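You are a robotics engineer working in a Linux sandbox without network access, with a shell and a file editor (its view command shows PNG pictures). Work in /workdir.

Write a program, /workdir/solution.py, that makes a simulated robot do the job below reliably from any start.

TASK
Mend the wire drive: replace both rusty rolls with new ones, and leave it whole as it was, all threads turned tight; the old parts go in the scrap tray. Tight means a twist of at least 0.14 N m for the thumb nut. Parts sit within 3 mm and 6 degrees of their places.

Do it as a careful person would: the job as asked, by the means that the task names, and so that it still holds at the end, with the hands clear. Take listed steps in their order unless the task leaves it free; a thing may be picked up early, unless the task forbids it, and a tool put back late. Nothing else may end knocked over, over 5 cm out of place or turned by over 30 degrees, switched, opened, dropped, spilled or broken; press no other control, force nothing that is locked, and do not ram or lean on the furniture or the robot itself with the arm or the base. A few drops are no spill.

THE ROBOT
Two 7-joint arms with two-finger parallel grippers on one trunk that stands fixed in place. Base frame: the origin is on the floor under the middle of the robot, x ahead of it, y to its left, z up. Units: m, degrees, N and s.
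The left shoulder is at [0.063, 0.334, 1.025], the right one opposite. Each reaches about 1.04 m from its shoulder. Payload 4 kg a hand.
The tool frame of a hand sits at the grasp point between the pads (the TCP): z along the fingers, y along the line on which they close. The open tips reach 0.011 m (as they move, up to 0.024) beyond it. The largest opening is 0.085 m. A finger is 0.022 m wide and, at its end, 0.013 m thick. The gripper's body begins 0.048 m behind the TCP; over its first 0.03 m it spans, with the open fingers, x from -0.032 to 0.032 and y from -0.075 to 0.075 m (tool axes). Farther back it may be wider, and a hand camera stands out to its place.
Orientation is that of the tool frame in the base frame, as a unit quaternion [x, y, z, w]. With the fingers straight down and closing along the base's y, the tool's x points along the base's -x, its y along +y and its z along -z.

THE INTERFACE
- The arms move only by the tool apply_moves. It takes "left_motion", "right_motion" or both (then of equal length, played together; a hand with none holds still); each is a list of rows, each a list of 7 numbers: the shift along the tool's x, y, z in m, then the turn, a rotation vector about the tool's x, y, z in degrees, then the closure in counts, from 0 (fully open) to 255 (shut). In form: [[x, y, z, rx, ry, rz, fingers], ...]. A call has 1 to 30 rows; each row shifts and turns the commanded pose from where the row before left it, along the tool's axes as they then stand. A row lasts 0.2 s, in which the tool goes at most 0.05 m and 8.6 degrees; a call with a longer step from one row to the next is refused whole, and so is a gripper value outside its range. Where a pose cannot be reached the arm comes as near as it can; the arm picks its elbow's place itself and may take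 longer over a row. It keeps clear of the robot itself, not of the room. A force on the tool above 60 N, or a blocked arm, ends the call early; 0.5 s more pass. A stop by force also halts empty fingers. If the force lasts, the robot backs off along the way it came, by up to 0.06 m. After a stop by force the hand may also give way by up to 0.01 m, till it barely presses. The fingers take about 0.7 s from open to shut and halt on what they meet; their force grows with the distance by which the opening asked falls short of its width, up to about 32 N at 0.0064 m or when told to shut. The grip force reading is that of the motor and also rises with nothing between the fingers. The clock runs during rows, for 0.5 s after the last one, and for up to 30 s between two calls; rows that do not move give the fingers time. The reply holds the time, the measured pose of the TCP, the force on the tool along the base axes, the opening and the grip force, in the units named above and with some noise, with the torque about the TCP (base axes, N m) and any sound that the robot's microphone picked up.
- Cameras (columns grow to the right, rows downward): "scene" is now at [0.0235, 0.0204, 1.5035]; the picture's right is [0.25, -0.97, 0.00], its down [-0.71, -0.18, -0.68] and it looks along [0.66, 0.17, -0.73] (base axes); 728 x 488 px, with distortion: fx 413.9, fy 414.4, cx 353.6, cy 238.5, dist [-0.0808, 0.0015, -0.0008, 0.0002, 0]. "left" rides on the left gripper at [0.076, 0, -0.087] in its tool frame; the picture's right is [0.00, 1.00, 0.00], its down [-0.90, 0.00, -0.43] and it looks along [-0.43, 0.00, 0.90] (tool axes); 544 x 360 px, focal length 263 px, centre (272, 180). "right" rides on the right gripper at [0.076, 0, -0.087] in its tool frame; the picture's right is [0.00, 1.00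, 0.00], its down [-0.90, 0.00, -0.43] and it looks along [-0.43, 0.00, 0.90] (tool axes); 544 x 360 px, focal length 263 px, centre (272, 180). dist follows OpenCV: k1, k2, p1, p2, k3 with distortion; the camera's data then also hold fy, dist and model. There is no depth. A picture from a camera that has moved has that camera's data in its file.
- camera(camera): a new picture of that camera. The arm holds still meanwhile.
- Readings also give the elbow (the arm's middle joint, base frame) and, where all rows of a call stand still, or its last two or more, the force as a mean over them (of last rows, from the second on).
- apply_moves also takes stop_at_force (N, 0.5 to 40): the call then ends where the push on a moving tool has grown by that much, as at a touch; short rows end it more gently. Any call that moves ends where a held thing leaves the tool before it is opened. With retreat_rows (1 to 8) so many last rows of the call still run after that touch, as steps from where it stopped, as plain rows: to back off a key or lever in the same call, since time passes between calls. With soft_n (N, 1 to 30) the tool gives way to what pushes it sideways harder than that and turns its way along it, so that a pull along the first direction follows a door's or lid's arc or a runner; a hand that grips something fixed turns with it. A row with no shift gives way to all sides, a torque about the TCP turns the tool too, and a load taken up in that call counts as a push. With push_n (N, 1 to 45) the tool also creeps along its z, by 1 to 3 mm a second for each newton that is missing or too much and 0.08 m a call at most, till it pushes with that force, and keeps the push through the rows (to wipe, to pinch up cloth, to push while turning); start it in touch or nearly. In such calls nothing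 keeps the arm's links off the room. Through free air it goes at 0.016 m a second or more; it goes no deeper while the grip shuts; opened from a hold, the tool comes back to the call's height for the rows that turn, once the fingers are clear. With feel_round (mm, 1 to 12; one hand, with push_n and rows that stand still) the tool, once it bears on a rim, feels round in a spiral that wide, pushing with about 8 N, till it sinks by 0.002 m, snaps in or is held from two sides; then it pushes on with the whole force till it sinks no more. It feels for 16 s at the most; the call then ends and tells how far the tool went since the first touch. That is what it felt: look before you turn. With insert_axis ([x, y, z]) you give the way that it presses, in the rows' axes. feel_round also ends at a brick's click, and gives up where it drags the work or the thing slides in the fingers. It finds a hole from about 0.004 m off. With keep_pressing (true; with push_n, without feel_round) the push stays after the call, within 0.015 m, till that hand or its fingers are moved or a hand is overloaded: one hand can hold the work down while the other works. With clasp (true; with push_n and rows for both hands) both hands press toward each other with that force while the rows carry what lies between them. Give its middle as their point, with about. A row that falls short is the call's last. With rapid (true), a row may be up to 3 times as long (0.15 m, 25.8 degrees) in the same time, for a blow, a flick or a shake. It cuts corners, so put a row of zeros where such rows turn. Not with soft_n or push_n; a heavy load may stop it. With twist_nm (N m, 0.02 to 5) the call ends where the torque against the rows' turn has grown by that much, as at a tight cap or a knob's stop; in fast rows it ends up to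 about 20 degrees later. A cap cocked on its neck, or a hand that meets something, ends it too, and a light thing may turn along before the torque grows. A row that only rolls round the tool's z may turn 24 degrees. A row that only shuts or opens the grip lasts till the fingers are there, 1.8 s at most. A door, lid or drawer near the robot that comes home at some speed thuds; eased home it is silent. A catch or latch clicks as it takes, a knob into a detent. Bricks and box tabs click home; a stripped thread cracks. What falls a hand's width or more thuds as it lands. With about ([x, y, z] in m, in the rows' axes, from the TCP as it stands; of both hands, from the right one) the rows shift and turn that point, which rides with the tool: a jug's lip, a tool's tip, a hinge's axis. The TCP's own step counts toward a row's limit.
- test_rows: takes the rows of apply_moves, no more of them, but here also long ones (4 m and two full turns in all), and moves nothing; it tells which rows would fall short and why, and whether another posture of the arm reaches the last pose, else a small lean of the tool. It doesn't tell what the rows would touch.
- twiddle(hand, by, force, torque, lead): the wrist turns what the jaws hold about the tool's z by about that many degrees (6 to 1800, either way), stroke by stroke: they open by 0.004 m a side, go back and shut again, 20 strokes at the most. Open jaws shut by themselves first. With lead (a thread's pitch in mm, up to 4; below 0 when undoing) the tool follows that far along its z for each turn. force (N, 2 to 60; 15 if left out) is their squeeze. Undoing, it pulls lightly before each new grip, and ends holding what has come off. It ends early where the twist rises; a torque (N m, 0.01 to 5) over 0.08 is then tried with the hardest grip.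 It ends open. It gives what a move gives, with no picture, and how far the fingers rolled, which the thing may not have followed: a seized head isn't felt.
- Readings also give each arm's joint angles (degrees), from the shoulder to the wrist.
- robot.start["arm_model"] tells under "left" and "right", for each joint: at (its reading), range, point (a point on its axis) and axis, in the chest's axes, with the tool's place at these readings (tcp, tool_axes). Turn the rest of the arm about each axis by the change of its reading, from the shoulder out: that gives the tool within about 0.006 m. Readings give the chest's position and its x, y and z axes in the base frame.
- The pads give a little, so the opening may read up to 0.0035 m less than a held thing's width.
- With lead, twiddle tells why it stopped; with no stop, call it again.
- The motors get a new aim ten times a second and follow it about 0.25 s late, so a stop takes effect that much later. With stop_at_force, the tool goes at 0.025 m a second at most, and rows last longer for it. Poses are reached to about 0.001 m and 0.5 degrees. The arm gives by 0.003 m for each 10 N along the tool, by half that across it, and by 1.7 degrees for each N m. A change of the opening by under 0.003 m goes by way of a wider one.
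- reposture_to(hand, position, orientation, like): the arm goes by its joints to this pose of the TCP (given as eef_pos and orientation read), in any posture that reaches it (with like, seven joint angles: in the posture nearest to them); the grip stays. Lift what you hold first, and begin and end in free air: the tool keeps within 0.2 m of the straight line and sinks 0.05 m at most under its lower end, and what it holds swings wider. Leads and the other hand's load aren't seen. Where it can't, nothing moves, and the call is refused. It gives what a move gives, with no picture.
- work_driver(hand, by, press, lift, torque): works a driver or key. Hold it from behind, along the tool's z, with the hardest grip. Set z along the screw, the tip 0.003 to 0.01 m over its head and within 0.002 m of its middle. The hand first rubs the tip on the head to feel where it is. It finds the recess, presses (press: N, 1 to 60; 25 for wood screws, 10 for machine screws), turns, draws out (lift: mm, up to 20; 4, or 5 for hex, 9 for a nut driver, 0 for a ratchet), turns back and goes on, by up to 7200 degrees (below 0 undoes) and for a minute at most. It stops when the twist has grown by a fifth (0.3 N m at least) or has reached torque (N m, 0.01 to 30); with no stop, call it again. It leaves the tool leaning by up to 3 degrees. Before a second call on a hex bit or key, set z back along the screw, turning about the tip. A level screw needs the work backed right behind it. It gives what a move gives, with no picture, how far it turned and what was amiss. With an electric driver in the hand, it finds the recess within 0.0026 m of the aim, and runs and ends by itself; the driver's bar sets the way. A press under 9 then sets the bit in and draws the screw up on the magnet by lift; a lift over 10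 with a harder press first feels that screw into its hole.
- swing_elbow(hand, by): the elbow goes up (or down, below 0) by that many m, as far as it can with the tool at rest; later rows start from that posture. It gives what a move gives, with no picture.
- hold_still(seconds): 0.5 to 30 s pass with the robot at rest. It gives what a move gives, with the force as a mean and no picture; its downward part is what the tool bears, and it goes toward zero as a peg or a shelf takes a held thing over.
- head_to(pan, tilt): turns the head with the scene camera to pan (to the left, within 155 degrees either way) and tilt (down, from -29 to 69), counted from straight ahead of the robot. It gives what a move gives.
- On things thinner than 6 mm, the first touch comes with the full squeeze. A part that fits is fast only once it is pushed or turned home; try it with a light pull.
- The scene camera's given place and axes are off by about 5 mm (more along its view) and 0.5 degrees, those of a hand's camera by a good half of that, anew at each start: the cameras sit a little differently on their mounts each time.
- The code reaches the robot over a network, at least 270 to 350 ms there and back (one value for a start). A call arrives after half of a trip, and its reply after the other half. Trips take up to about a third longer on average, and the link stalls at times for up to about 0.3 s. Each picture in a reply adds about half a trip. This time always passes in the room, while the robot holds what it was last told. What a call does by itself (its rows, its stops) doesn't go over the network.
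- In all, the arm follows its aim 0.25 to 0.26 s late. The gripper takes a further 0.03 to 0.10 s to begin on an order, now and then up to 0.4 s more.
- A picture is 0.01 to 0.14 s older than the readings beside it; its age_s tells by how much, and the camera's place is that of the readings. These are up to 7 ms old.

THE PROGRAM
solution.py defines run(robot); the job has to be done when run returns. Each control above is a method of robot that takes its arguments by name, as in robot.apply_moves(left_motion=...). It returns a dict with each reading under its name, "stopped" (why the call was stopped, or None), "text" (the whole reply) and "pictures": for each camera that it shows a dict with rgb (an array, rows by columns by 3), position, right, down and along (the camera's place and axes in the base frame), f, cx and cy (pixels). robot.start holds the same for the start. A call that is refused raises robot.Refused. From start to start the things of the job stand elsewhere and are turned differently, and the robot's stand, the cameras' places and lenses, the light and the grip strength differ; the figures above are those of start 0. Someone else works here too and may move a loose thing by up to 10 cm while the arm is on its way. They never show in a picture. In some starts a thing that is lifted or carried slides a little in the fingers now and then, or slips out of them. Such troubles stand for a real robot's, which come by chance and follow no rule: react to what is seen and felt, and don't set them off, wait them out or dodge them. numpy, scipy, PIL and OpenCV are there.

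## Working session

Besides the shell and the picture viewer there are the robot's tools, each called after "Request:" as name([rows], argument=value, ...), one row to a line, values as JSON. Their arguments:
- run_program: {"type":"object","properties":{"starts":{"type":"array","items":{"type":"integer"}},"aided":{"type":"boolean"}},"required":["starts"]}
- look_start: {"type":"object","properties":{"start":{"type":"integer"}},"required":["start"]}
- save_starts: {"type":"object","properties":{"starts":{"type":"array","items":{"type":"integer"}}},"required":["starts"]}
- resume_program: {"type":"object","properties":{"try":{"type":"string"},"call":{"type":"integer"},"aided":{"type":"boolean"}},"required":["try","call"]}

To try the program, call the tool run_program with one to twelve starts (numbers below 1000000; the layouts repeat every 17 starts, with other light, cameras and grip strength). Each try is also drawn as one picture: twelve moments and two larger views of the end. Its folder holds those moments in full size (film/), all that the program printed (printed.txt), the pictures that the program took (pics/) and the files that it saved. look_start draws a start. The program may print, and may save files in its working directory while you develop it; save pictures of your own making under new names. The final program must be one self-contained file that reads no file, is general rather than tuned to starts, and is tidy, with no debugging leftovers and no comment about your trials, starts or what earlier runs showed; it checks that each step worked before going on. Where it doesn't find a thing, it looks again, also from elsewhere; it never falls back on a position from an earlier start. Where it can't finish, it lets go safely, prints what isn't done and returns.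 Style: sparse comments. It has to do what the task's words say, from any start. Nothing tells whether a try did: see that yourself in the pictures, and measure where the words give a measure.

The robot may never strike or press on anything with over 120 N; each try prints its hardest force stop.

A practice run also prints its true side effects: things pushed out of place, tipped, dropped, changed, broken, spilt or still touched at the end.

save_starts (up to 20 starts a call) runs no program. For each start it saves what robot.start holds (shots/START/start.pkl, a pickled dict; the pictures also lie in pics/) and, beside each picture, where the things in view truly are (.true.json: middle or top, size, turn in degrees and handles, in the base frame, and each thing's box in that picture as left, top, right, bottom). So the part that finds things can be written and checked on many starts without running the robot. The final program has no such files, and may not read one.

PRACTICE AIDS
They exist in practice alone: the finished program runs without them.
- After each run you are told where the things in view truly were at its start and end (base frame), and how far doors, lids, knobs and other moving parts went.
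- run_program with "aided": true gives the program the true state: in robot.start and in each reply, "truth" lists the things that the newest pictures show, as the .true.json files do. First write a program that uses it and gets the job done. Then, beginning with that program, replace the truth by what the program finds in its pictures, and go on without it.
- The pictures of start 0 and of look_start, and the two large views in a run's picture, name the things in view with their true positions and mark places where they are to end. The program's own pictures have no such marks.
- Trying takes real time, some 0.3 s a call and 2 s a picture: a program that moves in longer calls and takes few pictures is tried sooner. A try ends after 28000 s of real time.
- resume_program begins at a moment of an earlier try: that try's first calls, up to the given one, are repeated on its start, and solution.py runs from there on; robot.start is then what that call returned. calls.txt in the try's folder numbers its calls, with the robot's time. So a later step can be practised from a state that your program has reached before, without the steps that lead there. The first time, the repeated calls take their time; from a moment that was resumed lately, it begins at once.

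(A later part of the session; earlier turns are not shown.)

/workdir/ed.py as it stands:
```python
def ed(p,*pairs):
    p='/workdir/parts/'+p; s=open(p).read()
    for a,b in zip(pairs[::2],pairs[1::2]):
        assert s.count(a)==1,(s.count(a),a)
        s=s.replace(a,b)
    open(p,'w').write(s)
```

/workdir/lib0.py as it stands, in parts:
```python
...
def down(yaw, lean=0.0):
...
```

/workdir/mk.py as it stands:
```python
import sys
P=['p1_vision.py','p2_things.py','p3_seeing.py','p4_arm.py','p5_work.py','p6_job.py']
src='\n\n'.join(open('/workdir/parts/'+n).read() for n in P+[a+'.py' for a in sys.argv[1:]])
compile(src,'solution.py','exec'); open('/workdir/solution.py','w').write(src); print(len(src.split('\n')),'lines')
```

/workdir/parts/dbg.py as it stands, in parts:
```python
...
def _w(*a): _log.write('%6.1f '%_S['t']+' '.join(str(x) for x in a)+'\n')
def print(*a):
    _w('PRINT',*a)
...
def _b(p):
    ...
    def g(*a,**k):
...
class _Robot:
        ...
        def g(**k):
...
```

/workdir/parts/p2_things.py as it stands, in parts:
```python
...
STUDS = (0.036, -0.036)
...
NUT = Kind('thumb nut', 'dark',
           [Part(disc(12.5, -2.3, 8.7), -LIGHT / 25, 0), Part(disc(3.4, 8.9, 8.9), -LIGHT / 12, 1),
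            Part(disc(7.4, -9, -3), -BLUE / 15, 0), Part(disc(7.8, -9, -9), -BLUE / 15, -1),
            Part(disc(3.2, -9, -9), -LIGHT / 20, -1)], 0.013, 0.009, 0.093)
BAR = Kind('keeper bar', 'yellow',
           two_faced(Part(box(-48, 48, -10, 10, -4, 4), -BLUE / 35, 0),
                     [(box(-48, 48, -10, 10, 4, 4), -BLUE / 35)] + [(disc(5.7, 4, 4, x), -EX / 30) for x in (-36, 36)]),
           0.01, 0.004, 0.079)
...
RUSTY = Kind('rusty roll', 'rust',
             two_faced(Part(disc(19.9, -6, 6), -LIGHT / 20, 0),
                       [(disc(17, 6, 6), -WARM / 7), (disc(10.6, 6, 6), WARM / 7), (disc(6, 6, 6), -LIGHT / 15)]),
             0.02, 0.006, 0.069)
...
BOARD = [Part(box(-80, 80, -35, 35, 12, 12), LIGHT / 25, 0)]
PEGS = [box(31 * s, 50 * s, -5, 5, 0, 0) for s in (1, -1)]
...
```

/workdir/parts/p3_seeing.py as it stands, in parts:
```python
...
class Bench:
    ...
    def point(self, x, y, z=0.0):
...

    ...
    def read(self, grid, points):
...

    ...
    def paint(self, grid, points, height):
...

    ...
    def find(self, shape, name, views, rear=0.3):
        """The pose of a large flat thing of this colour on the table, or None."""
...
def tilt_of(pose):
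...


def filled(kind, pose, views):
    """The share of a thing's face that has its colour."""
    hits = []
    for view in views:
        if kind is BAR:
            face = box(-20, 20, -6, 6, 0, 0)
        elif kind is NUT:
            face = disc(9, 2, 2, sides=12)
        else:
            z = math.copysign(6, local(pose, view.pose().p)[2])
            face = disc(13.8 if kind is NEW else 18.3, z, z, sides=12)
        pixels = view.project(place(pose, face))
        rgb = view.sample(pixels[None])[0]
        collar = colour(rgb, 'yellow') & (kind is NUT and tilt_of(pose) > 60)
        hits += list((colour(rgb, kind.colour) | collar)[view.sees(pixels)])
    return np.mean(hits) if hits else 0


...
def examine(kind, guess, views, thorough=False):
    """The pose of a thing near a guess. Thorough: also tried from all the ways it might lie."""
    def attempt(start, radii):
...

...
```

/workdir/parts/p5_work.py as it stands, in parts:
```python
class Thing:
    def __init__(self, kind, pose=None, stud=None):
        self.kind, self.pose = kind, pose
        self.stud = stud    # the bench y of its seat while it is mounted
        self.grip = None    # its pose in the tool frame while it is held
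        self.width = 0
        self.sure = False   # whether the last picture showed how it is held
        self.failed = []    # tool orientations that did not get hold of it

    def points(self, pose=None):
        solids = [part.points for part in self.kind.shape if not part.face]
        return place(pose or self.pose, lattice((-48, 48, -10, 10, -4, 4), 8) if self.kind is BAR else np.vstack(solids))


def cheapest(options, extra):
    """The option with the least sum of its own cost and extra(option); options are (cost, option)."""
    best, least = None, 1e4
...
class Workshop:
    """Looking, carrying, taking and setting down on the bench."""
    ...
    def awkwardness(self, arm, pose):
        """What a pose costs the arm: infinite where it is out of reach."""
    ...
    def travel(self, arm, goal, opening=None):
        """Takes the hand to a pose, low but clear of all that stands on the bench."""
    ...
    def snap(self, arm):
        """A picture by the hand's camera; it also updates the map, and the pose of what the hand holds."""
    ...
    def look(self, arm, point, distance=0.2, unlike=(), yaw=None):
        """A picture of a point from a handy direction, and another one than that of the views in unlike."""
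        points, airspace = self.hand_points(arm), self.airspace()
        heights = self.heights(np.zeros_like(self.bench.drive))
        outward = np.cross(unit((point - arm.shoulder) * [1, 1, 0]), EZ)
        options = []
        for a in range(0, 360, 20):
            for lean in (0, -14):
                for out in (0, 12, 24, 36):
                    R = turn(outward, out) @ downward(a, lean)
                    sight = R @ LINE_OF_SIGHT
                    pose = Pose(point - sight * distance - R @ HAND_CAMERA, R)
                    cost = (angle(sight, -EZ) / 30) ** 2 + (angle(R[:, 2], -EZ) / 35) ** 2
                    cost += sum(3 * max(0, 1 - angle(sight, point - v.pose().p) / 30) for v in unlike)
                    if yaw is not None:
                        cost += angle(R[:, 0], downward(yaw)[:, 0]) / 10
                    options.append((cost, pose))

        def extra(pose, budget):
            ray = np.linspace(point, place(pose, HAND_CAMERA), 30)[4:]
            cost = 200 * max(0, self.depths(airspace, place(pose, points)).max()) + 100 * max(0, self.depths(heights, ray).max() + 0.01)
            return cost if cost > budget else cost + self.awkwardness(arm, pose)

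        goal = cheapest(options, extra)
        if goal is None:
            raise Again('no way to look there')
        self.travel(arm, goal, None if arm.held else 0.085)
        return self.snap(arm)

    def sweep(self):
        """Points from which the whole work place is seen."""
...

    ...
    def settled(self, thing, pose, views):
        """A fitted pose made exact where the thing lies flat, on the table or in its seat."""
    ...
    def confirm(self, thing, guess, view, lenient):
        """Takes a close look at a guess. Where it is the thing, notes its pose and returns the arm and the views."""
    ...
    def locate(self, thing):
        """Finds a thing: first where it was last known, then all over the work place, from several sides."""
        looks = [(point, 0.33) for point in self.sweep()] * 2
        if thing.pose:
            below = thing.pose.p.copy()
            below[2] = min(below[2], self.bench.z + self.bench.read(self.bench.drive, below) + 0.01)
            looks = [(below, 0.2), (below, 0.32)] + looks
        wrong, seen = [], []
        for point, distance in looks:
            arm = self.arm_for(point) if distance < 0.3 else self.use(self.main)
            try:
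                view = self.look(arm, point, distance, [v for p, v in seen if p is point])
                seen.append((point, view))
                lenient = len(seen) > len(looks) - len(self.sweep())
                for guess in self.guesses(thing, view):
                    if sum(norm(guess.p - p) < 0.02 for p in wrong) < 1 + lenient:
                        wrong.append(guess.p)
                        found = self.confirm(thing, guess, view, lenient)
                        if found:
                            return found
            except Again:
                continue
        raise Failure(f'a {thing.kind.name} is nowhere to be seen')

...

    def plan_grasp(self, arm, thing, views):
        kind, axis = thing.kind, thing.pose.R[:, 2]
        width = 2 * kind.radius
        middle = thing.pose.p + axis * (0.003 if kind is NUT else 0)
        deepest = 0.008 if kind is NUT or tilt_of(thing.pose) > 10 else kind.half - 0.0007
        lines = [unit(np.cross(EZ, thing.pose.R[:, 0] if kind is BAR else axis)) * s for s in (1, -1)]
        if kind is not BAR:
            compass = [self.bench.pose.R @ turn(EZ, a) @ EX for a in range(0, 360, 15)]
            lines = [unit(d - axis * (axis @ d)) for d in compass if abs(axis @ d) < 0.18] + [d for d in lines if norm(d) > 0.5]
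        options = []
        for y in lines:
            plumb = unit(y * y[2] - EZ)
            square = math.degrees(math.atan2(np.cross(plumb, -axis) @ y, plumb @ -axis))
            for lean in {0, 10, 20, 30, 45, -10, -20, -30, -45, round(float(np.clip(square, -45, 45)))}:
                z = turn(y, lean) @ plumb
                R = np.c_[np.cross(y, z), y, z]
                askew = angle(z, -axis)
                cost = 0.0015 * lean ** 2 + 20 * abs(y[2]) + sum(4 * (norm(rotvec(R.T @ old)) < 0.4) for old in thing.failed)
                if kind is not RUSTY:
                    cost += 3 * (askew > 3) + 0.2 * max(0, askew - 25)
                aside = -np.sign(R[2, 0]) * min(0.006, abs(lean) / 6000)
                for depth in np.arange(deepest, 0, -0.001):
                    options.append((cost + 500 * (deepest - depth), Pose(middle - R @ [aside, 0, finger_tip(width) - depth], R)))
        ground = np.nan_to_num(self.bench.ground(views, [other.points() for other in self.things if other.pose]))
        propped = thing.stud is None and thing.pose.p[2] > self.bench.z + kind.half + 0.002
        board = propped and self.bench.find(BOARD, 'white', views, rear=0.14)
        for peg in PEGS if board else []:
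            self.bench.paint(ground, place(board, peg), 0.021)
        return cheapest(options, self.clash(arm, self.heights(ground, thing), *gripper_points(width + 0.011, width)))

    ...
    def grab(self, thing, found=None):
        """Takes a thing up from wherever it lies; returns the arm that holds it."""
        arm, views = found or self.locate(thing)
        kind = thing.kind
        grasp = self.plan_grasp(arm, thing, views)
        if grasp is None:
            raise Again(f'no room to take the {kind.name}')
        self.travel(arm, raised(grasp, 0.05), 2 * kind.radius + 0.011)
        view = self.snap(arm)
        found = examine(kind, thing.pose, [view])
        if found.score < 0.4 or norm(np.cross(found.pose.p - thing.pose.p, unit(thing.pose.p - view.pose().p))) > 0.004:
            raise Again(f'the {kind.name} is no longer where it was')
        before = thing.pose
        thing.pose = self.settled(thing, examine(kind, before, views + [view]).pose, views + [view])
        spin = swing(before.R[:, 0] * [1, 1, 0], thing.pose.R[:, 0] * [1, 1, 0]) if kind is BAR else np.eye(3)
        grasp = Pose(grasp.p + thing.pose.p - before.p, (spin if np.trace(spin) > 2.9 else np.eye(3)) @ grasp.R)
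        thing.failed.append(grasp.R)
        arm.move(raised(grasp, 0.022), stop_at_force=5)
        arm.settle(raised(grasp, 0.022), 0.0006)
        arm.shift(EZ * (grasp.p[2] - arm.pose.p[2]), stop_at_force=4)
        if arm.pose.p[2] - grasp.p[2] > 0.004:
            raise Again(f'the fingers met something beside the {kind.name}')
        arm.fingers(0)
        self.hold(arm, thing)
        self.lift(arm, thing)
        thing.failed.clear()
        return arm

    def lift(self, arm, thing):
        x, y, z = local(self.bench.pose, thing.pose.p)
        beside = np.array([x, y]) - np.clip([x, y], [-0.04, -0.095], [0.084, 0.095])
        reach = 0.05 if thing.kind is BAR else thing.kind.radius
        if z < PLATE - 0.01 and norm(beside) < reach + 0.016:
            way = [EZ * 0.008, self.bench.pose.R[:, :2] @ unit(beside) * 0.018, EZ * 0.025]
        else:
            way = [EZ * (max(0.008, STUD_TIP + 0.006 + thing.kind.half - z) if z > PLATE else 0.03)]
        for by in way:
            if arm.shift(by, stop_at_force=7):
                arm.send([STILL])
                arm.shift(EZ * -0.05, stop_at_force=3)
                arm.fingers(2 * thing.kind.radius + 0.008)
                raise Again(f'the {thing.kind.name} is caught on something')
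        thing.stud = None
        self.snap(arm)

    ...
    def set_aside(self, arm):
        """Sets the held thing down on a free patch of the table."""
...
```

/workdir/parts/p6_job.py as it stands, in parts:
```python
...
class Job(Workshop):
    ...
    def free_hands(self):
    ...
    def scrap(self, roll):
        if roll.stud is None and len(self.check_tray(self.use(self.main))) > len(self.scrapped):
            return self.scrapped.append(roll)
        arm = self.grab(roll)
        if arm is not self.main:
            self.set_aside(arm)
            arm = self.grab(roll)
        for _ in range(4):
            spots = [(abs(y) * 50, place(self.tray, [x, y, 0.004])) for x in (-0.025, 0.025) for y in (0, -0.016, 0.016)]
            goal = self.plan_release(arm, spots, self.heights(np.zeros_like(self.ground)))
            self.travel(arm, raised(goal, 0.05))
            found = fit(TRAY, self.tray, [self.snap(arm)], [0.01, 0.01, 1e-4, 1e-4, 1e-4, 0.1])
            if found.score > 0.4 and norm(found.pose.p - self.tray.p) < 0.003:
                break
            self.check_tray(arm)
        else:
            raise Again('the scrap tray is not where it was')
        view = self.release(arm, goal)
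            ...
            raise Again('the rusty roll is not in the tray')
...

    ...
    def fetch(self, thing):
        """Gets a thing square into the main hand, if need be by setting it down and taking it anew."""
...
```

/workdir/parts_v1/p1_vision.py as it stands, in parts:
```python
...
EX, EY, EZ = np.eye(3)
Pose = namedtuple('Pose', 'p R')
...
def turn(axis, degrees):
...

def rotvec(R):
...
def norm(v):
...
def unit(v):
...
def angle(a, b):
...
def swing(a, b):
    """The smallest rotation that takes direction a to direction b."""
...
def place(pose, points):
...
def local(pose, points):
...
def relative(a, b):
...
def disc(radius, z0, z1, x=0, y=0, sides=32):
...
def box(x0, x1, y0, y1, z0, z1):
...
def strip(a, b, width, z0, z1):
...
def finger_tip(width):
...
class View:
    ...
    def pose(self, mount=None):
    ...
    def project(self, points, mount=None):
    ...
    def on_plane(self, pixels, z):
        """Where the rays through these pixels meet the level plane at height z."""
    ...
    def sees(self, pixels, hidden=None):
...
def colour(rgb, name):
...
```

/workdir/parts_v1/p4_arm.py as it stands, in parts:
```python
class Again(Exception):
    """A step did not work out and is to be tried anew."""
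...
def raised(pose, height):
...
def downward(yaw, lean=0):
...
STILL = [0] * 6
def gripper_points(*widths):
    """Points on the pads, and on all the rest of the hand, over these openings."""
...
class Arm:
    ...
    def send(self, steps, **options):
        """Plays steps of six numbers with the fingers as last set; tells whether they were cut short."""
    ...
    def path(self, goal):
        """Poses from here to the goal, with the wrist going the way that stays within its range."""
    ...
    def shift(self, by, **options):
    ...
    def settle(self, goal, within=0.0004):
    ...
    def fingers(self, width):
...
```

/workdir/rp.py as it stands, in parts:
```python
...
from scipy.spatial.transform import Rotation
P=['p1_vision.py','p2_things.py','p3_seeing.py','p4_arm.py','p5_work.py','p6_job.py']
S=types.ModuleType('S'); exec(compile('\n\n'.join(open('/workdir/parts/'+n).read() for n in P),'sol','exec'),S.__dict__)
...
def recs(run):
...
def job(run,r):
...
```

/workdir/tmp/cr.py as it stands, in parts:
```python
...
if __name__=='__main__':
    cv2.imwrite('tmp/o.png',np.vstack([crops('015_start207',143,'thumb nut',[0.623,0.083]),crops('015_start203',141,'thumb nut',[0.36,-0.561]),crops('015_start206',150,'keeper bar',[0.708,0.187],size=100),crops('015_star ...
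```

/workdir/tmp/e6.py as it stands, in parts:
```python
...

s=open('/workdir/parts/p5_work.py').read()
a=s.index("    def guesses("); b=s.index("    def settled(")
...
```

```bash
cd /workdir && cat > tmp/e7.py <<'EOF'
import sys; sys.path.insert(0,'/workdir')
from ed import ed
ed('p3_seeing.py',
"""    hits = []
    for view in views:
        if kind is BAR:
            face = box(-20, 20, -6, 6, 0, 0)
        elif kind is NUT:
            face = disc(9, 2, 2, sides=12)
""","""    hits, toppled = [], kind is NUT and tilt_of(pose) > 50
    for view in views:
        if kind is BAR:
            face = box(-20, 20, -6, 6, 0, 0)
        elif kind is NUT:
            face = disc(9, 2, 2, sides=12) if toppled else disc(6.2, 8.7, 8.7, sides=12)
""",
"""        collar = colour(rgb, 'yellow') & (kind is NUT and tilt_of(pose) > 60)
        hits += list((colour(rgb, kind.colour) | collar)[view.sees(pixels)])
""","""        hits += list((colour(rgb, kind.colour) | toppled & colour(rgb, 'yellow'))[view.sees(pixels)])
""")
s=open('/workdir/parts/p5_work.py').read()
a=s.index("    def plan_grasp("); b=s.index("        view = self.snap(arm)\n        found = examine(kind, thing.pose, [view])\n        if found.score < 0.4")
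s=s[:a]+'''    def surroundings(self, thing, views):
        """The heights of all that stands around a thing."""
        ground = np.nan_to_num(self.bench.ground(views, [other.points() for other in self.things if other.pose]))
        propped = thing.stud is None and thing.pose.p[2] > self.bench.z + thing.kind.half + 0.002
        board = propped and self.bench.find(BOARD, 'white', views, rear=0.14)
        for peg in PEGS if board else []:
            self.bench.paint(ground, place(board, peg), 0.021)
        return self.heights(ground, thing)

    def plan_grasp(self, arm, thing, heights):
        """The best tool pose to take a thing at, and whether it is cramped there."""
        kind, axis, width = thing.kind, thing.pose.R[:, 2], thing.span()
        middles = [(0, thing.pose.p + axis * (0.003 if kind is NUT else 0))]
        deepest = 0.008 if kind is NUT or tilt_of(thing.pose) > 10 else kind.half - 0.0007
        lines = [unit(np.cross(EZ, thing.pose.R[:, 0] if kind is BAR else axis)) * s for s in (1, -1)]
        if kind is BAR:
            middles += [(3 + abs(x) * 100, place(thing.pose, [x, 0, 0])) for x in (-0.036, -0.02, 0.02, 0.036)]
            axis = np.cross(thing.pose.R[:, 0], lines[0])
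            deepest = 0.002 if width < 0.014 else deepest
        else:
            compass = [self.bench.pose.R @ turn(EZ, a) @ EX for a in range(0, 360, 15)]
            lines = [unit(d - axis * (axis @ d)) for d in compass if abs(axis @ d) < 0.18] + [d for d in lines if norm(d) > 0.5]
        options = []
        for y in lines:
            plumb = unit(y * y[2] - EZ)
            square = math.degrees(math.atan2(np.cross(plumb, -axis) @ y, plumb @ -axis))
            for lean in {0, 10, 20, 30, 45, -10, -20, -30, -45, round(float(np.clip(square, -45, 45)))}:
                z = turn(y, lean) @ plumb
                R = np.c_[np.cross(y, z), y, z]
                askew = angle(z, -axis)
                cost = 0.0015 * lean ** 2 + 20 * abs(y[2]) + sum(4 * (norm(rotvec(R.T @ old)) < 0.4) for old in thing.failed)
                if kind is not RUSTY:
                    cost += 3 * (askew > 3) + 0.2 * max(0, askew - 25)
                aside = -np.sign(R[2, 0]) * min(0.006, abs(lean) / 6000)
                options += [(cost + extra + 500 * (deepest - depth), Pose(middle - R @ [aside, 0, finger_tip(width) - depth], R))
                            for depth in np.arange(deepest, 0, -0.001) for extra, middle in middles]
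        clash = self.clash(arm, heights, *gripper_points(width + 0.011, width))
        grasp = cheapest(options, clash)
        return grasp, grasp is None or clash(grasp, math.inf) - self.awkwardness(arm, grasp) > 14

    def drag(self, arm, thing, heights):
        """Draws a thing out of a tight spot under the shut fingertips."""
        bench, points = self.bench, thing.points()
        level = (abs(heights + bench.z - points[:, 2].min()) < 0.005).astype(np.uint8)
        room = np.minimum(cv2.distanceTransform(level, cv2.DIST_L2, 5), 25)
        way = max((turn(EZ, a) @ EX * 0.035 for a in range(0, 360, 15)),
                  key=lambda way: sum(np.sqrt(bench.read(room, points + way * t)).sum() for t in (0.3, 0.6, 1)))
        top = np.r_[thing.pose.p[:2], points[:, 2].max()]
        turns = [(0.002 * lean ** 2, downward(a, lean)) for a in range(0, 360, 15) for lean in (0, 12, -12, 24, -24)]
        options = [(cost, Pose(top - R[:, 2] * finger_tip(0) + EZ * 0.011 * abs(R[2, 0]), R)) for cost, R in turns]
        press = cheapest(options, self.clash(arm, heights, *gripper_points(0)))
        if press:
            self.travel(arm, raised(press, 0.03), 0)
            arm.settle(raised(press, 0.015), 0.001)
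            arm.shift(EZ * -0.025, stop_at_force=3)
            if arm.pose.p[2] < press.p[2] + 0.004:
                arm.send([STILL] * 3 + [[*way @ arm.pose.R / 12, 0, 0, 0]] * 12, push_n=7)
            arm.shift(EZ * 0.04)

    def hold(self, arm, thing):
        """Notes that the shut fingers hold the thing."""
        on_edge = thing.kind is BAR and 0.0045 < arm.width < 0.011
        if not (on_edge or -0.005 < arm.width - 2 * thing.kind.radius < 0.003):
            raise Again(f'the fingers did not close on the {thing.kind.name}')
        grip = relative(arm.pose, thing.pose)
        axis = unit(grip.R[:, 2] * (EY if on_edge else EX + EZ))
        thing.grip, thing.width = Pose(grip.p * [1, 0, 1], swing(grip.R[:, 2], axis) @ grip.R), arm.width
        arm.held = thing

    def grab(self, thing, found=None):
        """Takes a thing up from wherever it lies; returns the arm that holds it."""
        arm, views = found or self.locate(thing)
        kind, heights = thing.kind, self.surroundings(thing, views)
        grasp, cramped = self.plan_grasp(arm, thing, heights)
        if grasp is None or cramped and thing.stud is None and thing.dragged < 2:
            thing.dragged += 1
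            self.drag(arm, thing, heights)
            raise Again(f'there was no room to take the {kind.name}')
        self.travel(arm, raised(grasp, 0.05), thing.span() + 0.011)
'''+s[b:]
open('/workdir/parts/p5_work.py','w').write(s)
ed('p5_work.py',
"""        self.failed = []    # tool orientations that did not get hold of it
""","""        self.failed = []    # tool orientations that did not get hold of it
        self.dragged = 0

    def span(self):
        \"\"\"Its width between fingers that close level.\"\"\"
        if self.kind is BAR:
            return float(np.ptp(self.points() @ unit(np.cross(EZ, self.pose.R[:, 0]))))
        return 2 * self.kind.radius
""",
"""        thing.failed.clear()
""","""        thing.failed, thing.dragged = [], 0
""",
"arm.fingers(2 * thing.kind.radius + 0.008)","arm.fingers(thing.width + 0.008)",
"""        options = []
        for lean in {0, 10, 20, 30, 40, -10, -20, -30, -40, level}:
            for a in range(0, 360, 15):
                R = downward(yaw + a, lean)
""","""        # A bar held on its edge is let go leaning, so that it lies down.
        cants = (33, -33) if abs(axis[1]) > 0.7 else (0,)
        level = 0 if len(cants) > 1 else level
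        options = []
        for lean in {0, 10, 20, 30, 40, -10, -20, -30, -40, level}:
            for R in (downward(yaw + a, lean) @ turn(EX, cant) for a in range(0, 360, 15) for cant in cants):
""")
ed('p6_job.py',"for x in (-0.025, 0.025) for y in (0, -0.016, 0.016)]","for x in (-0.032, -0.025, 0.025, 0.032) for y in (0, -0.02, 0.02)]",
"spots = [(abs(y) * 50, place(self.tray","spots = [(50 * (abs(x) + abs(y)), place(self.tray")
EOF
python3 tmp/e7.py && cat > tmp/b2.py <<'EOF'
import sys; sys.path.insert(0,'/workdir')
from rp import *
import re,os,time
K={k.name:k for k in (S.NUT,S.BAR,S.NEW,S.RUSTY)}
cl=S.Workshop.clash; C={}
def clash(self,*a): C['f']=cl(self,*a); return C['f']
S.Workshop.clash=clash
out=[]
for d in sorted(glob.glob(sys.argv[1])):
    run=os.path.basename(d); R=recs(run)
    for l in open(d+'/log.txt'):
        m=re.search(r'plan_grasp +(\w+) (\w+ \w+) \[v(\d+) v(\d+)\] -> (<\[(.*)\])?',l)
        if not m: continue
        side,name,a,b=m.group(1),m.group(2),int(m.group(3)),int(m.group(4))
        j=job(run,R[b]); arm=[x for x in j.arms if x.side==side][0]; vs=[view(R[a]),view(R[b])]
        j.ground=np.nan_to_num(j.bench.ground(vs)); j.things=[]
        for t in R[b]['truth']:
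            if t['name'] in K: 
                th=S.Thing(K[t['name']],S.Pose(np.array(t['centre']),S.turn(S.EZ,t['yaw']))); j.things.append(th)
                if t['centre'][2]>0.805: th.stud=0
            if t['name']=='scrap tray': j.tray=S.Pose(np.array([*t['centre'][:2],0.74]),S.turn(S.EZ,t['yaw']))
        mid=vs[1].on_plane(vs[1].centre+[0,-50],0.75) if not m.group(5) else j.bench.point(*(np.array(eval(m.group(6)))/1000))
        th=min((t for t in j.things if t.kind.name==name),key=lambda t:S.norm((t.pose.p-mid)[:2]))
        th.pose=j.settled(th,S.examine(th.kind,th.pose,vs,True).pose,vs)
        t0=time.time(); H=j.surroundings(th,vs); g,cr=j.plan_grasp(arm,th,H)
        c=None if g is None else round(C['f'](g,1e9)-j.awkwardness(arm,g),1)
        out.append(c or 0)
        if c is None or c>4: print(run,b,name,(S.local(j.bench.pose,th.pose.p)*1000).round(),'tilt',round(S.tilt_of(th.pose)),'clash',c,'%.1fs'%(time.time()-t0),g and ((S.local(j.bench.pose,g.p)*1000).round(),round(S.tilt_of(g))))
print(np.percentile(out,[50,75,90,95]))
EOF
time python3 tmp/b2.py 'runs/01[45]_*' | cut -c1-150 | awk 'NR<=40 || /^\[/'
```

```text
014_start132 210 new roll [  46. -218.   17.] tilt 37 clash 14.8 0.7s (array([  47., -223.,   34.]), 143)
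014_start135 215 new roll [ 11. 118.  11.] tilt 14 clash 13.7 0.7s (array([ 11., 119.,  30.]), 170)
015_start201 251 keeper bar [-75.  60.   4.] tilt 0 clash 25.5 0.3s (array([-90.,  95.,  27.]), 170)
015_start201 256 keeper bar [-75.  60.   4.] tilt 0 clash 24.9 0.3s (array([-90.,  95.,  27.]), 170)
015_start201 261 keeper bar [-75.  60.   4.] tilt 0 clash 24.3 0.3s (array([-91.,  95.,  28.]), 170)
015_start201 266 keeper bar [-75.  60.   4.] tilt 0 clash 24.3 0.3s (array([-90.,  95.,  28.]), 170)
015_start201 271 keeper bar [-75.  60.   4.] tilt 0 clash 28.2 0.3s (array([-90.,  95.,  26.]), 170)
015_start201 276 keeper bar [-75.  60.   4.] tilt 0 clash 24.6 0.3s (array([-91.,  95.,  27.]), 170)
015_start201 281 keeper bar [-75.  60.   4.] tilt 0 clash 24.7 0.3s (array([-90.,  95.,  28.]), 170)
015_start205 205 new roll [-58. -63.   6.] tilt 0 clash 4.1 0.4s (array([-61., -63.,  25.]), 160)
[0.   1.25 1.5  5.06]
real	4m6.433s
user	4m2.860s
sys	0m4.280s
```

```bash
cd /workdir && cat > tmp/e8.py <<'EOF'
import sys; sys.path.insert(0,'/workdir')
from ed import ed
ed('p5_work.py',
"""        return grasp, grasp is None or clash(grasp, math.inf) - self.awkwardness(arm, grasp) > 14
""","""        limit = 14 if kind is BAR or thing.failed else 30
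        return grasp, grasp is None or clash(grasp, math.inf) - self.awkwardness(arm, grasp) > limit
""",
"""        looks = [(point, 0.33) for point in self.sweep()] * 2
        if thing.pose:""","""        points = self.sweep() + [self.bench.point(-0.08, -0.34), self.bench.point(-0.08, 0.27)]
        looks = [(point, 0.33) for point in points] * 2
        if thing.pose:""",
"len(looks) - len(self.sweep())","len(looks) - len(points)")
EOF
python3 tmp/e8.py && cat > parts/drill.py <<'EOF'
# ---- development only: lets go of things in transit, over and over, to exercise the recovery code ----
import random as _rnd, sys as _sys
_I={'armed':False,'rng':_rnd.Random()}
_send=Arm.send
def _isend(self,steps,**o):
    steps=list(steps)
    if self.held and _I['armed'] and _sys._getframe(1).f_code.co_name=='travel':
        _I['armed']=False; k=_I['rng'].randrange(0,min(len(steps),28))
        op=int(255*(1-(self.held.width+0.006)/0.0852))
        rows=[[*map(float,s),self.closure] for s in steps[:k]]+[[*map(float,steps[k]),op],[0]*6+[op]]
        self.readings.update(self.robot.apply_moves(**{self.side+'_motion':rows}))
        _w('INJECT',self.held.kind.name,_b(self.pose.p))
        return _send(self,[STILL])
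    return _send(self,steps,**o)
Arm.send=_isend
def print(*a): _w('PRINT',*a)
def _drop(self,thing):
    arm=self.fetch(thing); _I['armed']=True
    y=0 if thing.kind is BAR else _I['rng'].choice(STUDS)
    yaw=math.degrees(rotvec(self.bench.pose.R)[2])
    R=cheapest([(0,Pose(self.bench.point(0,y,0.13),R)) for R in (downward(yaw+90),downward(yaw-90))],lambda p,_:self.awkwardness(arm,p)).R
    try: self.travel(arm,Pose(self.bench.point(0,y,0.132),R))
    except Again: pass
    _I['armed']=False
    self.free_hands()
def _recover(self,thing): self.set_aside(self.fetch(thing))
def _drill(self):
    pool=[self.nuts[0],self.nuts[1],self.bar,self.bar,self.bar,self.new[0]]; out=[]
    for _ in range(_ROUNDS):
        if not pool or _S['t']>1500: break
        thing=_I['rng'].choice(pool); t0=_S['t']
        try:
            self.attempt(_drop,self,thing); t0=_S['t']; _w('DROPPED',thing.kind.name)
            self.attempt(lambda:self.fetch(thing)); _w('RECOVERED'); out.append('%s %.0f ok%.0f'%(thing.kind.name[:3],t0,_S['t']-t0))
            self.attempt(lambda:self.main.held and self.set_aside(self.main))
        except Failure as e:
            _w('LOST',e); out.append('%s %.0f LOST(%s)'%(thing.kind.name[:3],t0,e)); pool=[t for t in pool if t is not thing]
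            self.free_hands(); thing.pose=None
    _bi.print('; '.join(out))
_ROUNDS=10
_steps=Job.steps
Job.steps=lambda self:_steps(self)[:6]+[('drill',_drill,self)]
EOF
python3 mk.py dbg drill
```

```text
1763 lines
```

Request:
run_program(starts=[210,211,212,213,214,215,216,217], aided=true)

```text
start 210: the program ran to its end; ended at 1565 s after 720 calls; force stops 0; side effects: none; picture: runs/016_start210/film.png
truly, at the start (base frame, m): new roll middle [0.547, -0.088, 0.746], turned -66.0 degrees; new roll middle [0.598, 0.07, 0.746], turned -12.0 degrees; keeper bar middle [0.704, 0.12, 0.819], turned -90.0 degrees; thumb nut middle [0.704, 0.156, 0.833], turned -90.0 degrees; thumb nut middle [0.704, 0.084, 0.833], turned -90.0 degrees; rusty roll middle [0.704, 0.156, 0.809], turned -90.0 degrees; rusty roll middle [0.704, 0.084, 0.809], turned -90.0 degrees; scrap top [0.727, 0.339, 0.744], turned -58.0 degrees; scrap tray middle [0.727, 0.339, 0.755], turned -58.0 degrees
truly, at the end (base frame, m): new roll middle [0.574, -0.147, 0.746], turned -88.0 degrees; new roll middle [0.597, 0.07, 0.746], turned -12.0 degrees; keeper bar middle [0.614, 0.269, 0.744], turned 15.0 degrees; thumb nut middle [0.595, 0.412, 0.749], turned 180.0 degrees; thumb nut middle [0.594, -0.018, 0.749], turned 38.0 degrees; rusty roll middle [0.704, 0.156, 0.809], turned -90.0 degrees; rusty roll middle [0.704, 0.084, 0.809], turned -90.0 degrees; scrap top [0.727, 0.339, 0.744], turned -58.0 degrees; scrap tray middle [0.727, 0.339, 0.755], turned -58.0 degrees; roll board middle [0.701, -0.095, 0.75], turned -90.0 degrees
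kee 424 ok22; new 494 ok23; kee 563 ok57; kee 662 ok48; kee 757 ok24; kee 824 ok78; kee 945 ok93; kee 1082 ok25; thu 1140 ok159; thu 1344 LOST(the thumb nut is no longer where it was)
end 1565 s

start 211: the program ran to its end; ended at 1519 s after 610 calls; force stops 0; side effects: none; picture: runs/016_start211/film.png
truly, at the start (base frame, m): new roll middle [0.569, 0.097, 0.746], turned -32.0 degrees; new roll middle [0.645, 0.044, 0.746], turned -86.0 degrees; keeper bar middle [0.704, 0.17, 0.819], turned -90.0 degrees; thumb nut middle [0.704, 0.206, 0.833], turned -90.0 degrees; thumb nut middle [0.704, 0.134, 0.833], turned -90.0 degrees; rusty roll middle [0.704, 0.206, 0.809], turned -90.0 degrees; rusty roll middle [0.704, 0.134, 0.809], turned -90.0 degrees; scrap top [0.712, 0.414, 0.744], turned -111.0 degrees
truly, at the end (base frame, m): new roll middle [0.537, 0.15, 0.746], turned -26.0 degrees; new roll middle [0.571, -0.003, 0.746], turned -159.0 degrees; keeper bar middle [0.566, 0.481, 0.744], turned 29.0 degrees; thumb nut middle [0.589, 0.21, 0.749], turned -22.0 degrees; thumb nut middle [0.631, 0.243, 0.749], turned 168.0 degrees; rusty roll middle [0.704, 0.206, 0.809], turned -90.0 degrees; rusty roll middle [0.704, 0.134, 0.809], turned -90.0 degrees; scrap top [0.712, 0.414, 0.744], turned -111.0 degrees; long mitred tube middle [0.651, -0.6, 0.75], turned -180.0 degrees; roll board middle [0.701, -0.045, 0.75], turned -90.0 degrees; scrap tray middle [0.712, 0.414, 0.755], turned -111.0 degrees; short mitred tube middle [0.651, -0.66, 0.75], turned -180.0 degrees; cross tube middle [0.651, -0.72, 0.75], turned 0.0 degrees; locating pin middle [0.821, -0.585, 0.77], turned -90.0 degrees
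thu 404 ok24; thu 466 ok20; kee 531 ok25; new 595 ok24; kee 661 ok86; kee 791 ok22; thu 856 LOST(the thumb nut is no longer where it was)
end 1519 s

start 212: the program ran to its end; ended at 597 s after 232 calls; force stops 0; side effects: none; picture: runs/016_start212/film.png
truly, at the start (base frame, m): new roll middle [0.673, -0.133, 0.758], turned -174.0 degrees; new roll middle [0.603, 0.06, 0.746], turned 39.0 degrees; keeper bar middle [0.704, 0.12, 0.819], turned -90.0 degrees; thumb nut middle [0.704, 0.156, 0.833], turned -90.0 degrees; thumb nut middle [0.704, 0.084, 0.833], turned -90.0 degrees; rusty roll middle [0.704, 0.156, 0.809], turned -90.0 degrees; rusty roll middle [0.704, 0.084, 0.809], turned -90.0 degrees; scrap top [0.619, 0.268, 0.744], turned -105.0 degrees; roll board middle [0.658, -0.11, 0.75], turned -89.0 degrees; scrap tray middle [0.619, 0.268, 0.755], turned -105.0 degrees
truly, at the end (base frame, m): 
end 597 s

start 213: the program ran to its end; ended at 1551 s after 749 calls; force stops 0; side effects: none; picture: runs/016_start213/film.png
truly, at the start (base frame, m): new roll middle [0.391, -0.626, 0.758], turned 177.0 degrees; new roll middle [0.596, -0.345, 0.746], turned -46.0 degrees; keeper bar middle [0.653, -0.484, 0.819], turned -135.0 degrees; thumb nut middle [0.679, -0.458, 0.833], turned -135.0 degrees; thumb nut middle [0.628, -0.509, 0.833], turned -135.0 degrees; rusty roll middle [0.679, -0.458, 0.809], turned -135.0 degrees; rusty roll middle [0.628, -0.509, 0.809], turned -135.0 degrees; scrap top [0.779, -0.297, 0.744], turned -156.0 degrees; roll board middle [0.464, -0.655, 0.75], turned -127.0 degrees
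truly, at the end (base frame, m): new roll middle [0.645, -0.271, 0.746], turned 131.0 degrees; new roll middle [0.596, -0.345, 0.746], turned -46.0 degrees; keeper bar middle [0.49, -0.493, 0.744], turned 15.0 degrees; thumb nut middle [0.547, -0.421, 0.749], turned -3.0 degrees; thumb nut middle [0.51, -0.595, 0.749], turned 127.0 degrees; rusty roll middle [0.679, -0.458, 0.809], turned -135.0 degrees; rusty roll middle [0.628, -0.509, 0.809], turned -135.0 degrees; scrap top [0.779, -0.297, 0.744], turned -156.0 degrees; roll board middle [0.464, -0.655, 0.75], turned -126.0 degrees; scrap tray middle [0.779, -0.297, 0.755], turned -156.0 degrees
kee 406 ok63; thu 510 ok140; thu 689 LOST(the thumb nut is no longer where it was); new 880 ok29; kee 954 ok69; new 1067 ok29; kee 1144 ok177; kee 1361 ok102; kee 1506 ok26
end 1550 s

start 214: the program ran to its end; ended at 1404 s after 677 calls; force stops 0; side effects: none; picture: runs/016_start214/film.png
truly, at the start (base frame, m): new roll middle [0.398, -0.48, 0.746], turned 64.0 degrees; keeper bar middle [0.548, -0.519, 0.819], turned -135.0 degrees; thumb nut middle [0.573, -0.493, 0.833], turned -135.0 degrees; thumb nut middle [0.522, -0.544, 0.833], turned -135.0 degrees; rusty roll middle [0.573, -0.493, 0.809], turned -135.0 degrees; rusty roll middle [0.522, -0.544, 0.809], turned -135.0 degrees; scrap top [0.769, -0.386, 0.744], turned -168.0 degrees; roll board middle [0.393, -0.669, 0.75], turned -135.0 degrees; leaflet middle [0.722, -0.795, 0.873], turned -126.0 degrees
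truly, at the end (base frame, m): new roll middle [0.298, -0.573, 0.746], turned -76.0 degrees; new roll middle [0.292, -0.709, 0.746], turned -35.0 degrees; keeper bar middle [0.56, -0.35, 0.744], turned -135.0 degrees; thumb nut middle [0.471, -0.411, 0.749], turned 170.0 degrees; thumb nut middle [0.382, -0.527, 0.749], turned -1.0 degrees; rusty roll middle [0.573, -0.493, 0.809], turned -135.0 degrees; rusty roll middle [0.522, -0.545, 0.809], turned -135.0 degrees; scrap top [0.769, -0.386, 0.744], turned -168.0 degrees; roll board middle [0.393, -0.669, 0.75], turned -135.0 degrees; scrap tray middle [0.769, -0.386, 0.755], turned -168.0 degrees
new 408 ok54; thu 507 ok21; kee 572 ok61; kee 676 ok22; new 740 ok22; new 807 ok22; thu 871 ok62; kee 975 ok24; thu 1039 ok59; thu 1358 ok26
end 1403 s

start 215: the program ran to its end; ended at 1612 s after 748 calls; force stops 0; side effects: none; picture: runs/016_start215/film.png
truly, at the start (base frame, m): new roll middle [0.642, 0.029, 0.746], turned 147.0 degrees; new roll middle [0.632, -0.056, 0.746], turned 158.0 degrees; keeper bar middle [0.704, 0.07, 0.819], turned -90.0 degrees; thumb nut middle [0.704, 0.106, 0.833], turned -90.0 degrees; thumb nut middle [0.704, 0.034, 0.833], turned -90.0 degrees; rusty roll middle [0.704, 0.106, 0.809], turned -90.0 degrees; rusty roll middle [0.704, 0.034, 0.809], turned -90.0 degrees; scrap top [0.733, 0.303, 0.744], turned -89.0 degrees; scrap tray middle [0.733, 0.303, 0.755], turned -89.0 degrees; roll board middle [0.701, -0.145, 0.75], turned -90.0 degrees
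truly, at the end (base frame, m): 
kee 422 LOST(the fingers met something beside the keeper bar); thu 656 ok22; thu 725 ok183; thu 947 LOST(there was no room to take the thumb nut); new 1114 ok27; thu 1186 LOST(there was no room to take the thumb nut); new 1341 ok72; new 1456 ok139
end 1612 s

start 216: the program ran to its end; ended at 1873 s after 777 calls; force stops 0; side effects: wd nut0 on the floor; picture: runs/016_start216/film.png
truly, at the start (base frame, m): new roll middle [0.594, -0.041, 0.752], turned 44.0 degrees; new roll middle [0.572, 0.144, 0.746], turned 107.0 degrees; keeper bar middle [0.704, 0.12, 0.819], turned -90.0 degrees; thumb nut middle [0.704, 0.156, 0.833], turned -90.0 degrees; thumb nut middle [0.704, 0.084, 0.833], turned -90.0 degrees; rusty roll middle [0.704, 0.156, 0.809], turned -90.0 degrees; rusty roll middle [0.704, 0.084, 0.809], turned -90.0 degrees; scrap top [0.747, 0.351, 0.744], turned -69.0 degrees; roll board middle [0.613, -0.111, 0.75], turned -119.0 degrees; scrap tray middle [0.747, 0.351, 0.755], turned -69.0 degrees
truly, at the end (base frame, m): 
kee 420 ok23; thu 480 ok277; kee 846 ok27; thu 915 ok21; kee 976 LOST(there was no room to take the keeper bar); thu 1194 LOST(a thumb nut is nowhere to be seen)
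end 1873 s

start 217: the program ran to its end; ended at 1703 s after 727 calls; force stops 0; side effects: none; picture: runs/016_start217/film.png
truly, at the start (base frame, m): new roll middle [0.404, -0.402, 0.746], turned 23.0 degrees; new roll middle [0.391, -0.671, 0.756], turned 16.0 degrees; keeper bar middle [0.512, -0.484, 0.819], turned -135.0 degrees; thumb nut middle [0.537, -0.458, 0.833], turned -135.0 degrees; thumb nut middle [0.486, -0.509, 0.833], turned -135.0 degrees; rusty roll middle [0.537, -0.458, 0.809], turned -135.0 degrees; rusty roll middle [0.486, -0.509, 0.809], turned -135.0 degrees; scrap top [0.591, -0.263, 0.744], turned -137.0 degrees; roll board middle [0.387, -0.618, 0.75], turned -128.0 degrees
truly, at the end (base frame, m): new roll middle [0.404, -0.402, 0.746], turned 23.0 degrees; new roll middle [0.389, -0.675, 0.755], turned 17.0 degrees; keeper bar middle [0.266, -0.672, 0.744], turned 75.0 degrees; thumb nut middle [0.486, -0.437, 0.749], turned 37.0 degrees; thumb nut middle [0.364, -0.48, 0.753], turned -45.0 degrees; rusty roll middle [0.537, -0.458, 0.809], turned -135.0 degrees; rusty roll middle [0.486, -0.509, 0.809], turned -135.0 degrees; scrap top [0.591, -0.263, 0.744], turned -137.0 degrees; roll board middle [0.386, -0.62, 0.75], turned -126.0 degrees; scrap tray middle [0.591, -0.263, 0.755], turned -137.0 degrees
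kee 425 ok65; thu 533 LOST(there was no room to take the thumb nut); kee 795 ok93; thu 931 ok362; thu 1340 LOST(a thumb nut is nowhere to be seen)
end 1703 s
```

```bash
cd /workdir && cat > tmp/sm.py <<'EOF'
import sys,re
run,t0,t1=sys.argv[1],float(sys.argv[2]),float(sys.argv[3]); last=''
for l in open(f'/workdir/runs/{run}/log.txt'):
    try: t=float(l[:7])
    except: print(l.rstrip()); continue
    if not t0<=t<=t1: continue
    if 'PIC' in l and len(sys.argv)>4:
        s=' '.join(x for x in re.findall(r'\w+\[[-\d, ]+\](?:t\d+)?',l[l.index('PIC'):]) if x.startswith(sys.argv[4]))
        if s and s!=last: print(l.split()[0],l.split()[1],'PIC',s.replace(', ',',')); last=s
    if re.search(r'PRINT|INJECT|DROPPED|RECOVERED|LOST|plan_grasp|plan_release|regard|STOP.*(force|held)|confirm.*\[(left|right)',l):
        l=re.sub(r' j3 \S+ j4 \S+ j7 \S+ eY\S+','',l); l=re.sub(r'STOP stopped in row (\d+) \(\w+ hand\): the (\w+).*',r'STOP \2',l); l=re.sub(r'(plan_\w+  \w+ \w+ \w+|plan_release  \w+).*->',r'\1 ->',l)
        print(l.strip().replace(', ',',').replace('  ',' ').replace("'stop_at_force'",'saf')[:150])
EOF
python3 tmp/sm.py 016_start212 100 600 thu | head -40
```

```text
178.2 63 PIC thu[0,37,114] thu[0,-36,93]
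178.2  > regard thumb nut [ 0.1 0. 20.8] askew 0.2 s0.69 True true [ 0.9 0.2 20.5] tilt 0
178.2  > plan_release left -> <[-108.1,29.9,30.3] tilt180>
182.2 65 PIC thu[-108,29,63] thu[0,-36,93]
182.2  > regard thumb nut [ 0.8 0. 16.3] askew 0.3 s0.88 True true [ 0.6 0.2 17.2] tilt 0
187.0 67 l [-107.6,30.8,25.6] ln0.3 w25.0 F [0.4,0.0,0.3] Tz -0.03 1r rz0 g255 {saf: 3} STOP force
189.4 70 PIC thu[-107,31,9] thu[0,-36,93]
189.4 PRINT Done: take the left thumb nut off.
335.9 119 PIC thu[-107,31,9] thu[0,-36,113]
335.9  > regard thumb nut [ 0.3 0. 20.8] askew 0.3 s0.71 True true [ 0.5 -0.1 22. ] tilt 0
335.9  > plan_release left -> <[-110.3,-150.1,30.4] tilt180>
341.3 121 PIC thu[-107,31,9] thu[-111,-150,59]
341.3  > regard thumb nut [ 0.7 0. 20.3] askew 0.9 s0.92 True true [ 0.1 -0.3 21.7] tilt 0
346.2 123 l [-109.6,-150.1,29.9] ln0.3 w25.3 F [0.5,-0.2,0.0] Tz -0.01 1r rz0 g255 {saf: 3} STOP force
348.7 126 PIC thu[-107,31,9] thu[-110,-150,9]
348.7 PRINT Done: take the right thumb nut off.
353.1 129 PIC thu[-107,31,9]
359.2  > confirm keeper bar <[-0.0,-0.1,80.5] tilt1> v129 False -> [left [v129 v131]]
359.2  > plan_grasp left keeper bar -> [<[-0.0,-0.0,100.0] tilt180> False]
371.9 140 PIC thu[-107,31,9] thu[-110,-150,9]
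371.9  > regard keeper bar [-0.5 0. 21.7] askew 0.2 s0.72 True true [-0.4 0.1 22.4] tilt 0
371.9  > plan_release left -> <[-141.7,316.3,26.4] tilt180>
375.7 141 l [-52.7,119.5,107.9] ln0.0 w0.1 F [0.3,1.7,-0.8] Tz -0.03 19r rz-135 g255 STOP held
375.7 PRINT Trying again: the keeper bar slipped out.
383.0 145 PIC thu[-128,35,9]
392.9 149 PIC thu[-128,35,9] thu[-110,-150,9]
392.9  > confirm keeper bar <[-75.5,41.5,16.1] tilt21> v145 False -> [left [v147 v149]]
392.9  > plan_grasp left keeper bar -> [None True]
406.5 PRINT Trying again: there was no room to take the keeper bar.
433.9 164 PIC thu[-128,35,9]
440.2  > confirm keeper bar <[-59.7,44.1,18.8] tilt48> v162 False -> [left [v164 v166]]
440.2  > plan_grasp left keeper bar -> [None True]
456.7 PRINT Trying again: there was no room to take the keeper bar.
470.2  > confirm keeper bar <[-66.1,27.0,4.1] tilt1> v175 False -> [left [v175 v177]]
470.2  > plan_grasp left keeper bar -> [None True]
482.3 181 l [-70.8,26.8,33.1] ln11.9 w0.0 F [0.6,-0.3,-0.1] Tz 0.0 1r rz0 g255 {saf: 3} STOP force
487.5 PRINT Trying again: there was no room to take the keeper bar.
499.9  > confirm keeper bar <[-70.9,-4.5,5.9] tilt1> v187 False -> [left [v187 v189]]
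499.9  > plan_grasp left keeper bar -> [None True]
508.6 192 l [-71.5,-4.0,31.5] ln0.1 w0.0 F [-0.9,-0.2,0.5] Tz 0.02 1r rz0 g255 {saf: 3} STOP force
```

```bash
cd /workdir && python3 tmp/sm.py 016_start212 376 600 kee | grep -v confirm | head -40; cat > tmp/cr2.py <<'EOF'
import sys; sys.path.insert(0,'/workdir')
from rp import *
# usage: cr2.py name size run:n,n,n run:n ...
name={'n':'thumb nut','b':'keeper bar','w':'new roll','r':'rusty roll'}[sys.argv[1]]; size=int(sys.argv[2]); ims=[]
for a in sys.argv[3:]:
    run,ns=a.split(':'); R=recs(run)
    for n in map(int,ns.split(',')):
        r=R[n]; v=view(r); T=[t for t in r['truth'] if t['name']==name]; im=cv2.imread(r['file'])
        if T:
            t=min(T,key=lambda t:S.norm(v.project(np.array([t['centre']]))[0]-[272,130])); d=S.norm(v.pose().p-t['centre'])
            x,y=np.clip(v.project(np.array([t['centre']]))[0],0,[543,359]).astype(int); s=min(int(size*0.2/d),190)
            im=cv2.copyMakeBorder(im,200,200,200,200,0)[y+200-s:y+200+s,x+200-s:x+200+s]
        im=cv2.resize(im,(270,270),interpolation=cv2.INTER_CUBIC); cv2.putText(im,f'{run[-3:]}:{n} t{t["tilt"] if T else "-"}',(3,14),0,0.5,(0,255,255)); ims.append(im)
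ims+=[ims[0]*0]*(-len(ims)%4)
cv2.imwrite('tmp/o.png',np.vstack([np.hstack(ims[i:i+4]) for i in range(0,len(ims),4)]))
EOF
python3 tmp/cr2.py b 110 016_start212:147,149,164,166,175,177,187,189
```

```text
383.0 145 PIC kee[-72,46,22]t158
392.9  > plan_grasp left keeper bar -> [None True]
406.5 PRINT Trying again: there was no room to take the keeper bar.
413.2 158 PIC kee[-60,45,22]t158
440.2  > plan_grasp left keeper bar -> [None True]
456.7 PRINT Trying again: there was no room to take the keeper bar.
464.1 175 PIC kee[-66,27,4]t180
470.2  > plan_grasp left keeper bar -> [None True]
482.3 181 l [-70.8,26.8,33.1] ln11.9 w0.0 F [0.6,-0.3,-0.1] Tz 0.0 1r rz0 g255 {saf: 3} STOP force
487.5 PRINT Trying again: there was no room to take the keeper bar.
499.9  > plan_grasp left keeper bar -> [None True]
508.6 192 l [-71.5,-4.0,31.5] ln0.1 w0.0 F [-0.9,-0.2,0.5] Tz 0.02 1r rz0 g255 {saf: 3} STOP force
513.6 PRINT Trying again: there was no room to take the keeper bar.
520.4 198 PIC kee[-70,28,4]t180
525.6  > plan_grasp left keeper bar -> [None True]
532.6 203 l [-70.3,27.9,31.5] ln0.3 w0.0 F [0.1,0.7,0.3] Tz -0.01 1r rz0 g255 {saf: 3} STOP force
537.6 PRINT Trying again: there was no room to take the keeper bar.
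544.1 209 PIC kee[-68,-6,4]t180
549.4  > plan_grasp left keeper bar -> [None True]
557.3 214 l [-74.1,-6.1,33.0] ln11.8 w0.0 F [-0.1,-0.1,1.7] Tz 0.02 1r rz0 g255 {saf: 3} STOP force
562.4 PRINT Trying again: there was no room to take the keeper bar.
569.1 220 PIC kee[-73,25,4]t180
574.9  > plan_grasp left keeper bar -> [None True]
582.8 225 l [-74.4,25.6,31.4] ln0.1 w0.2 F [-0.4,0.7,1.0] Tz 0.01 1r rz0 g255 {saf: 3} STOP force
587.9 PRINT Trying again: there was no room to take the keeper bar.
591.9 PRINT Stopped: there was no room to take the keeper bar. Not done: take the keeper bar off; drill.
```

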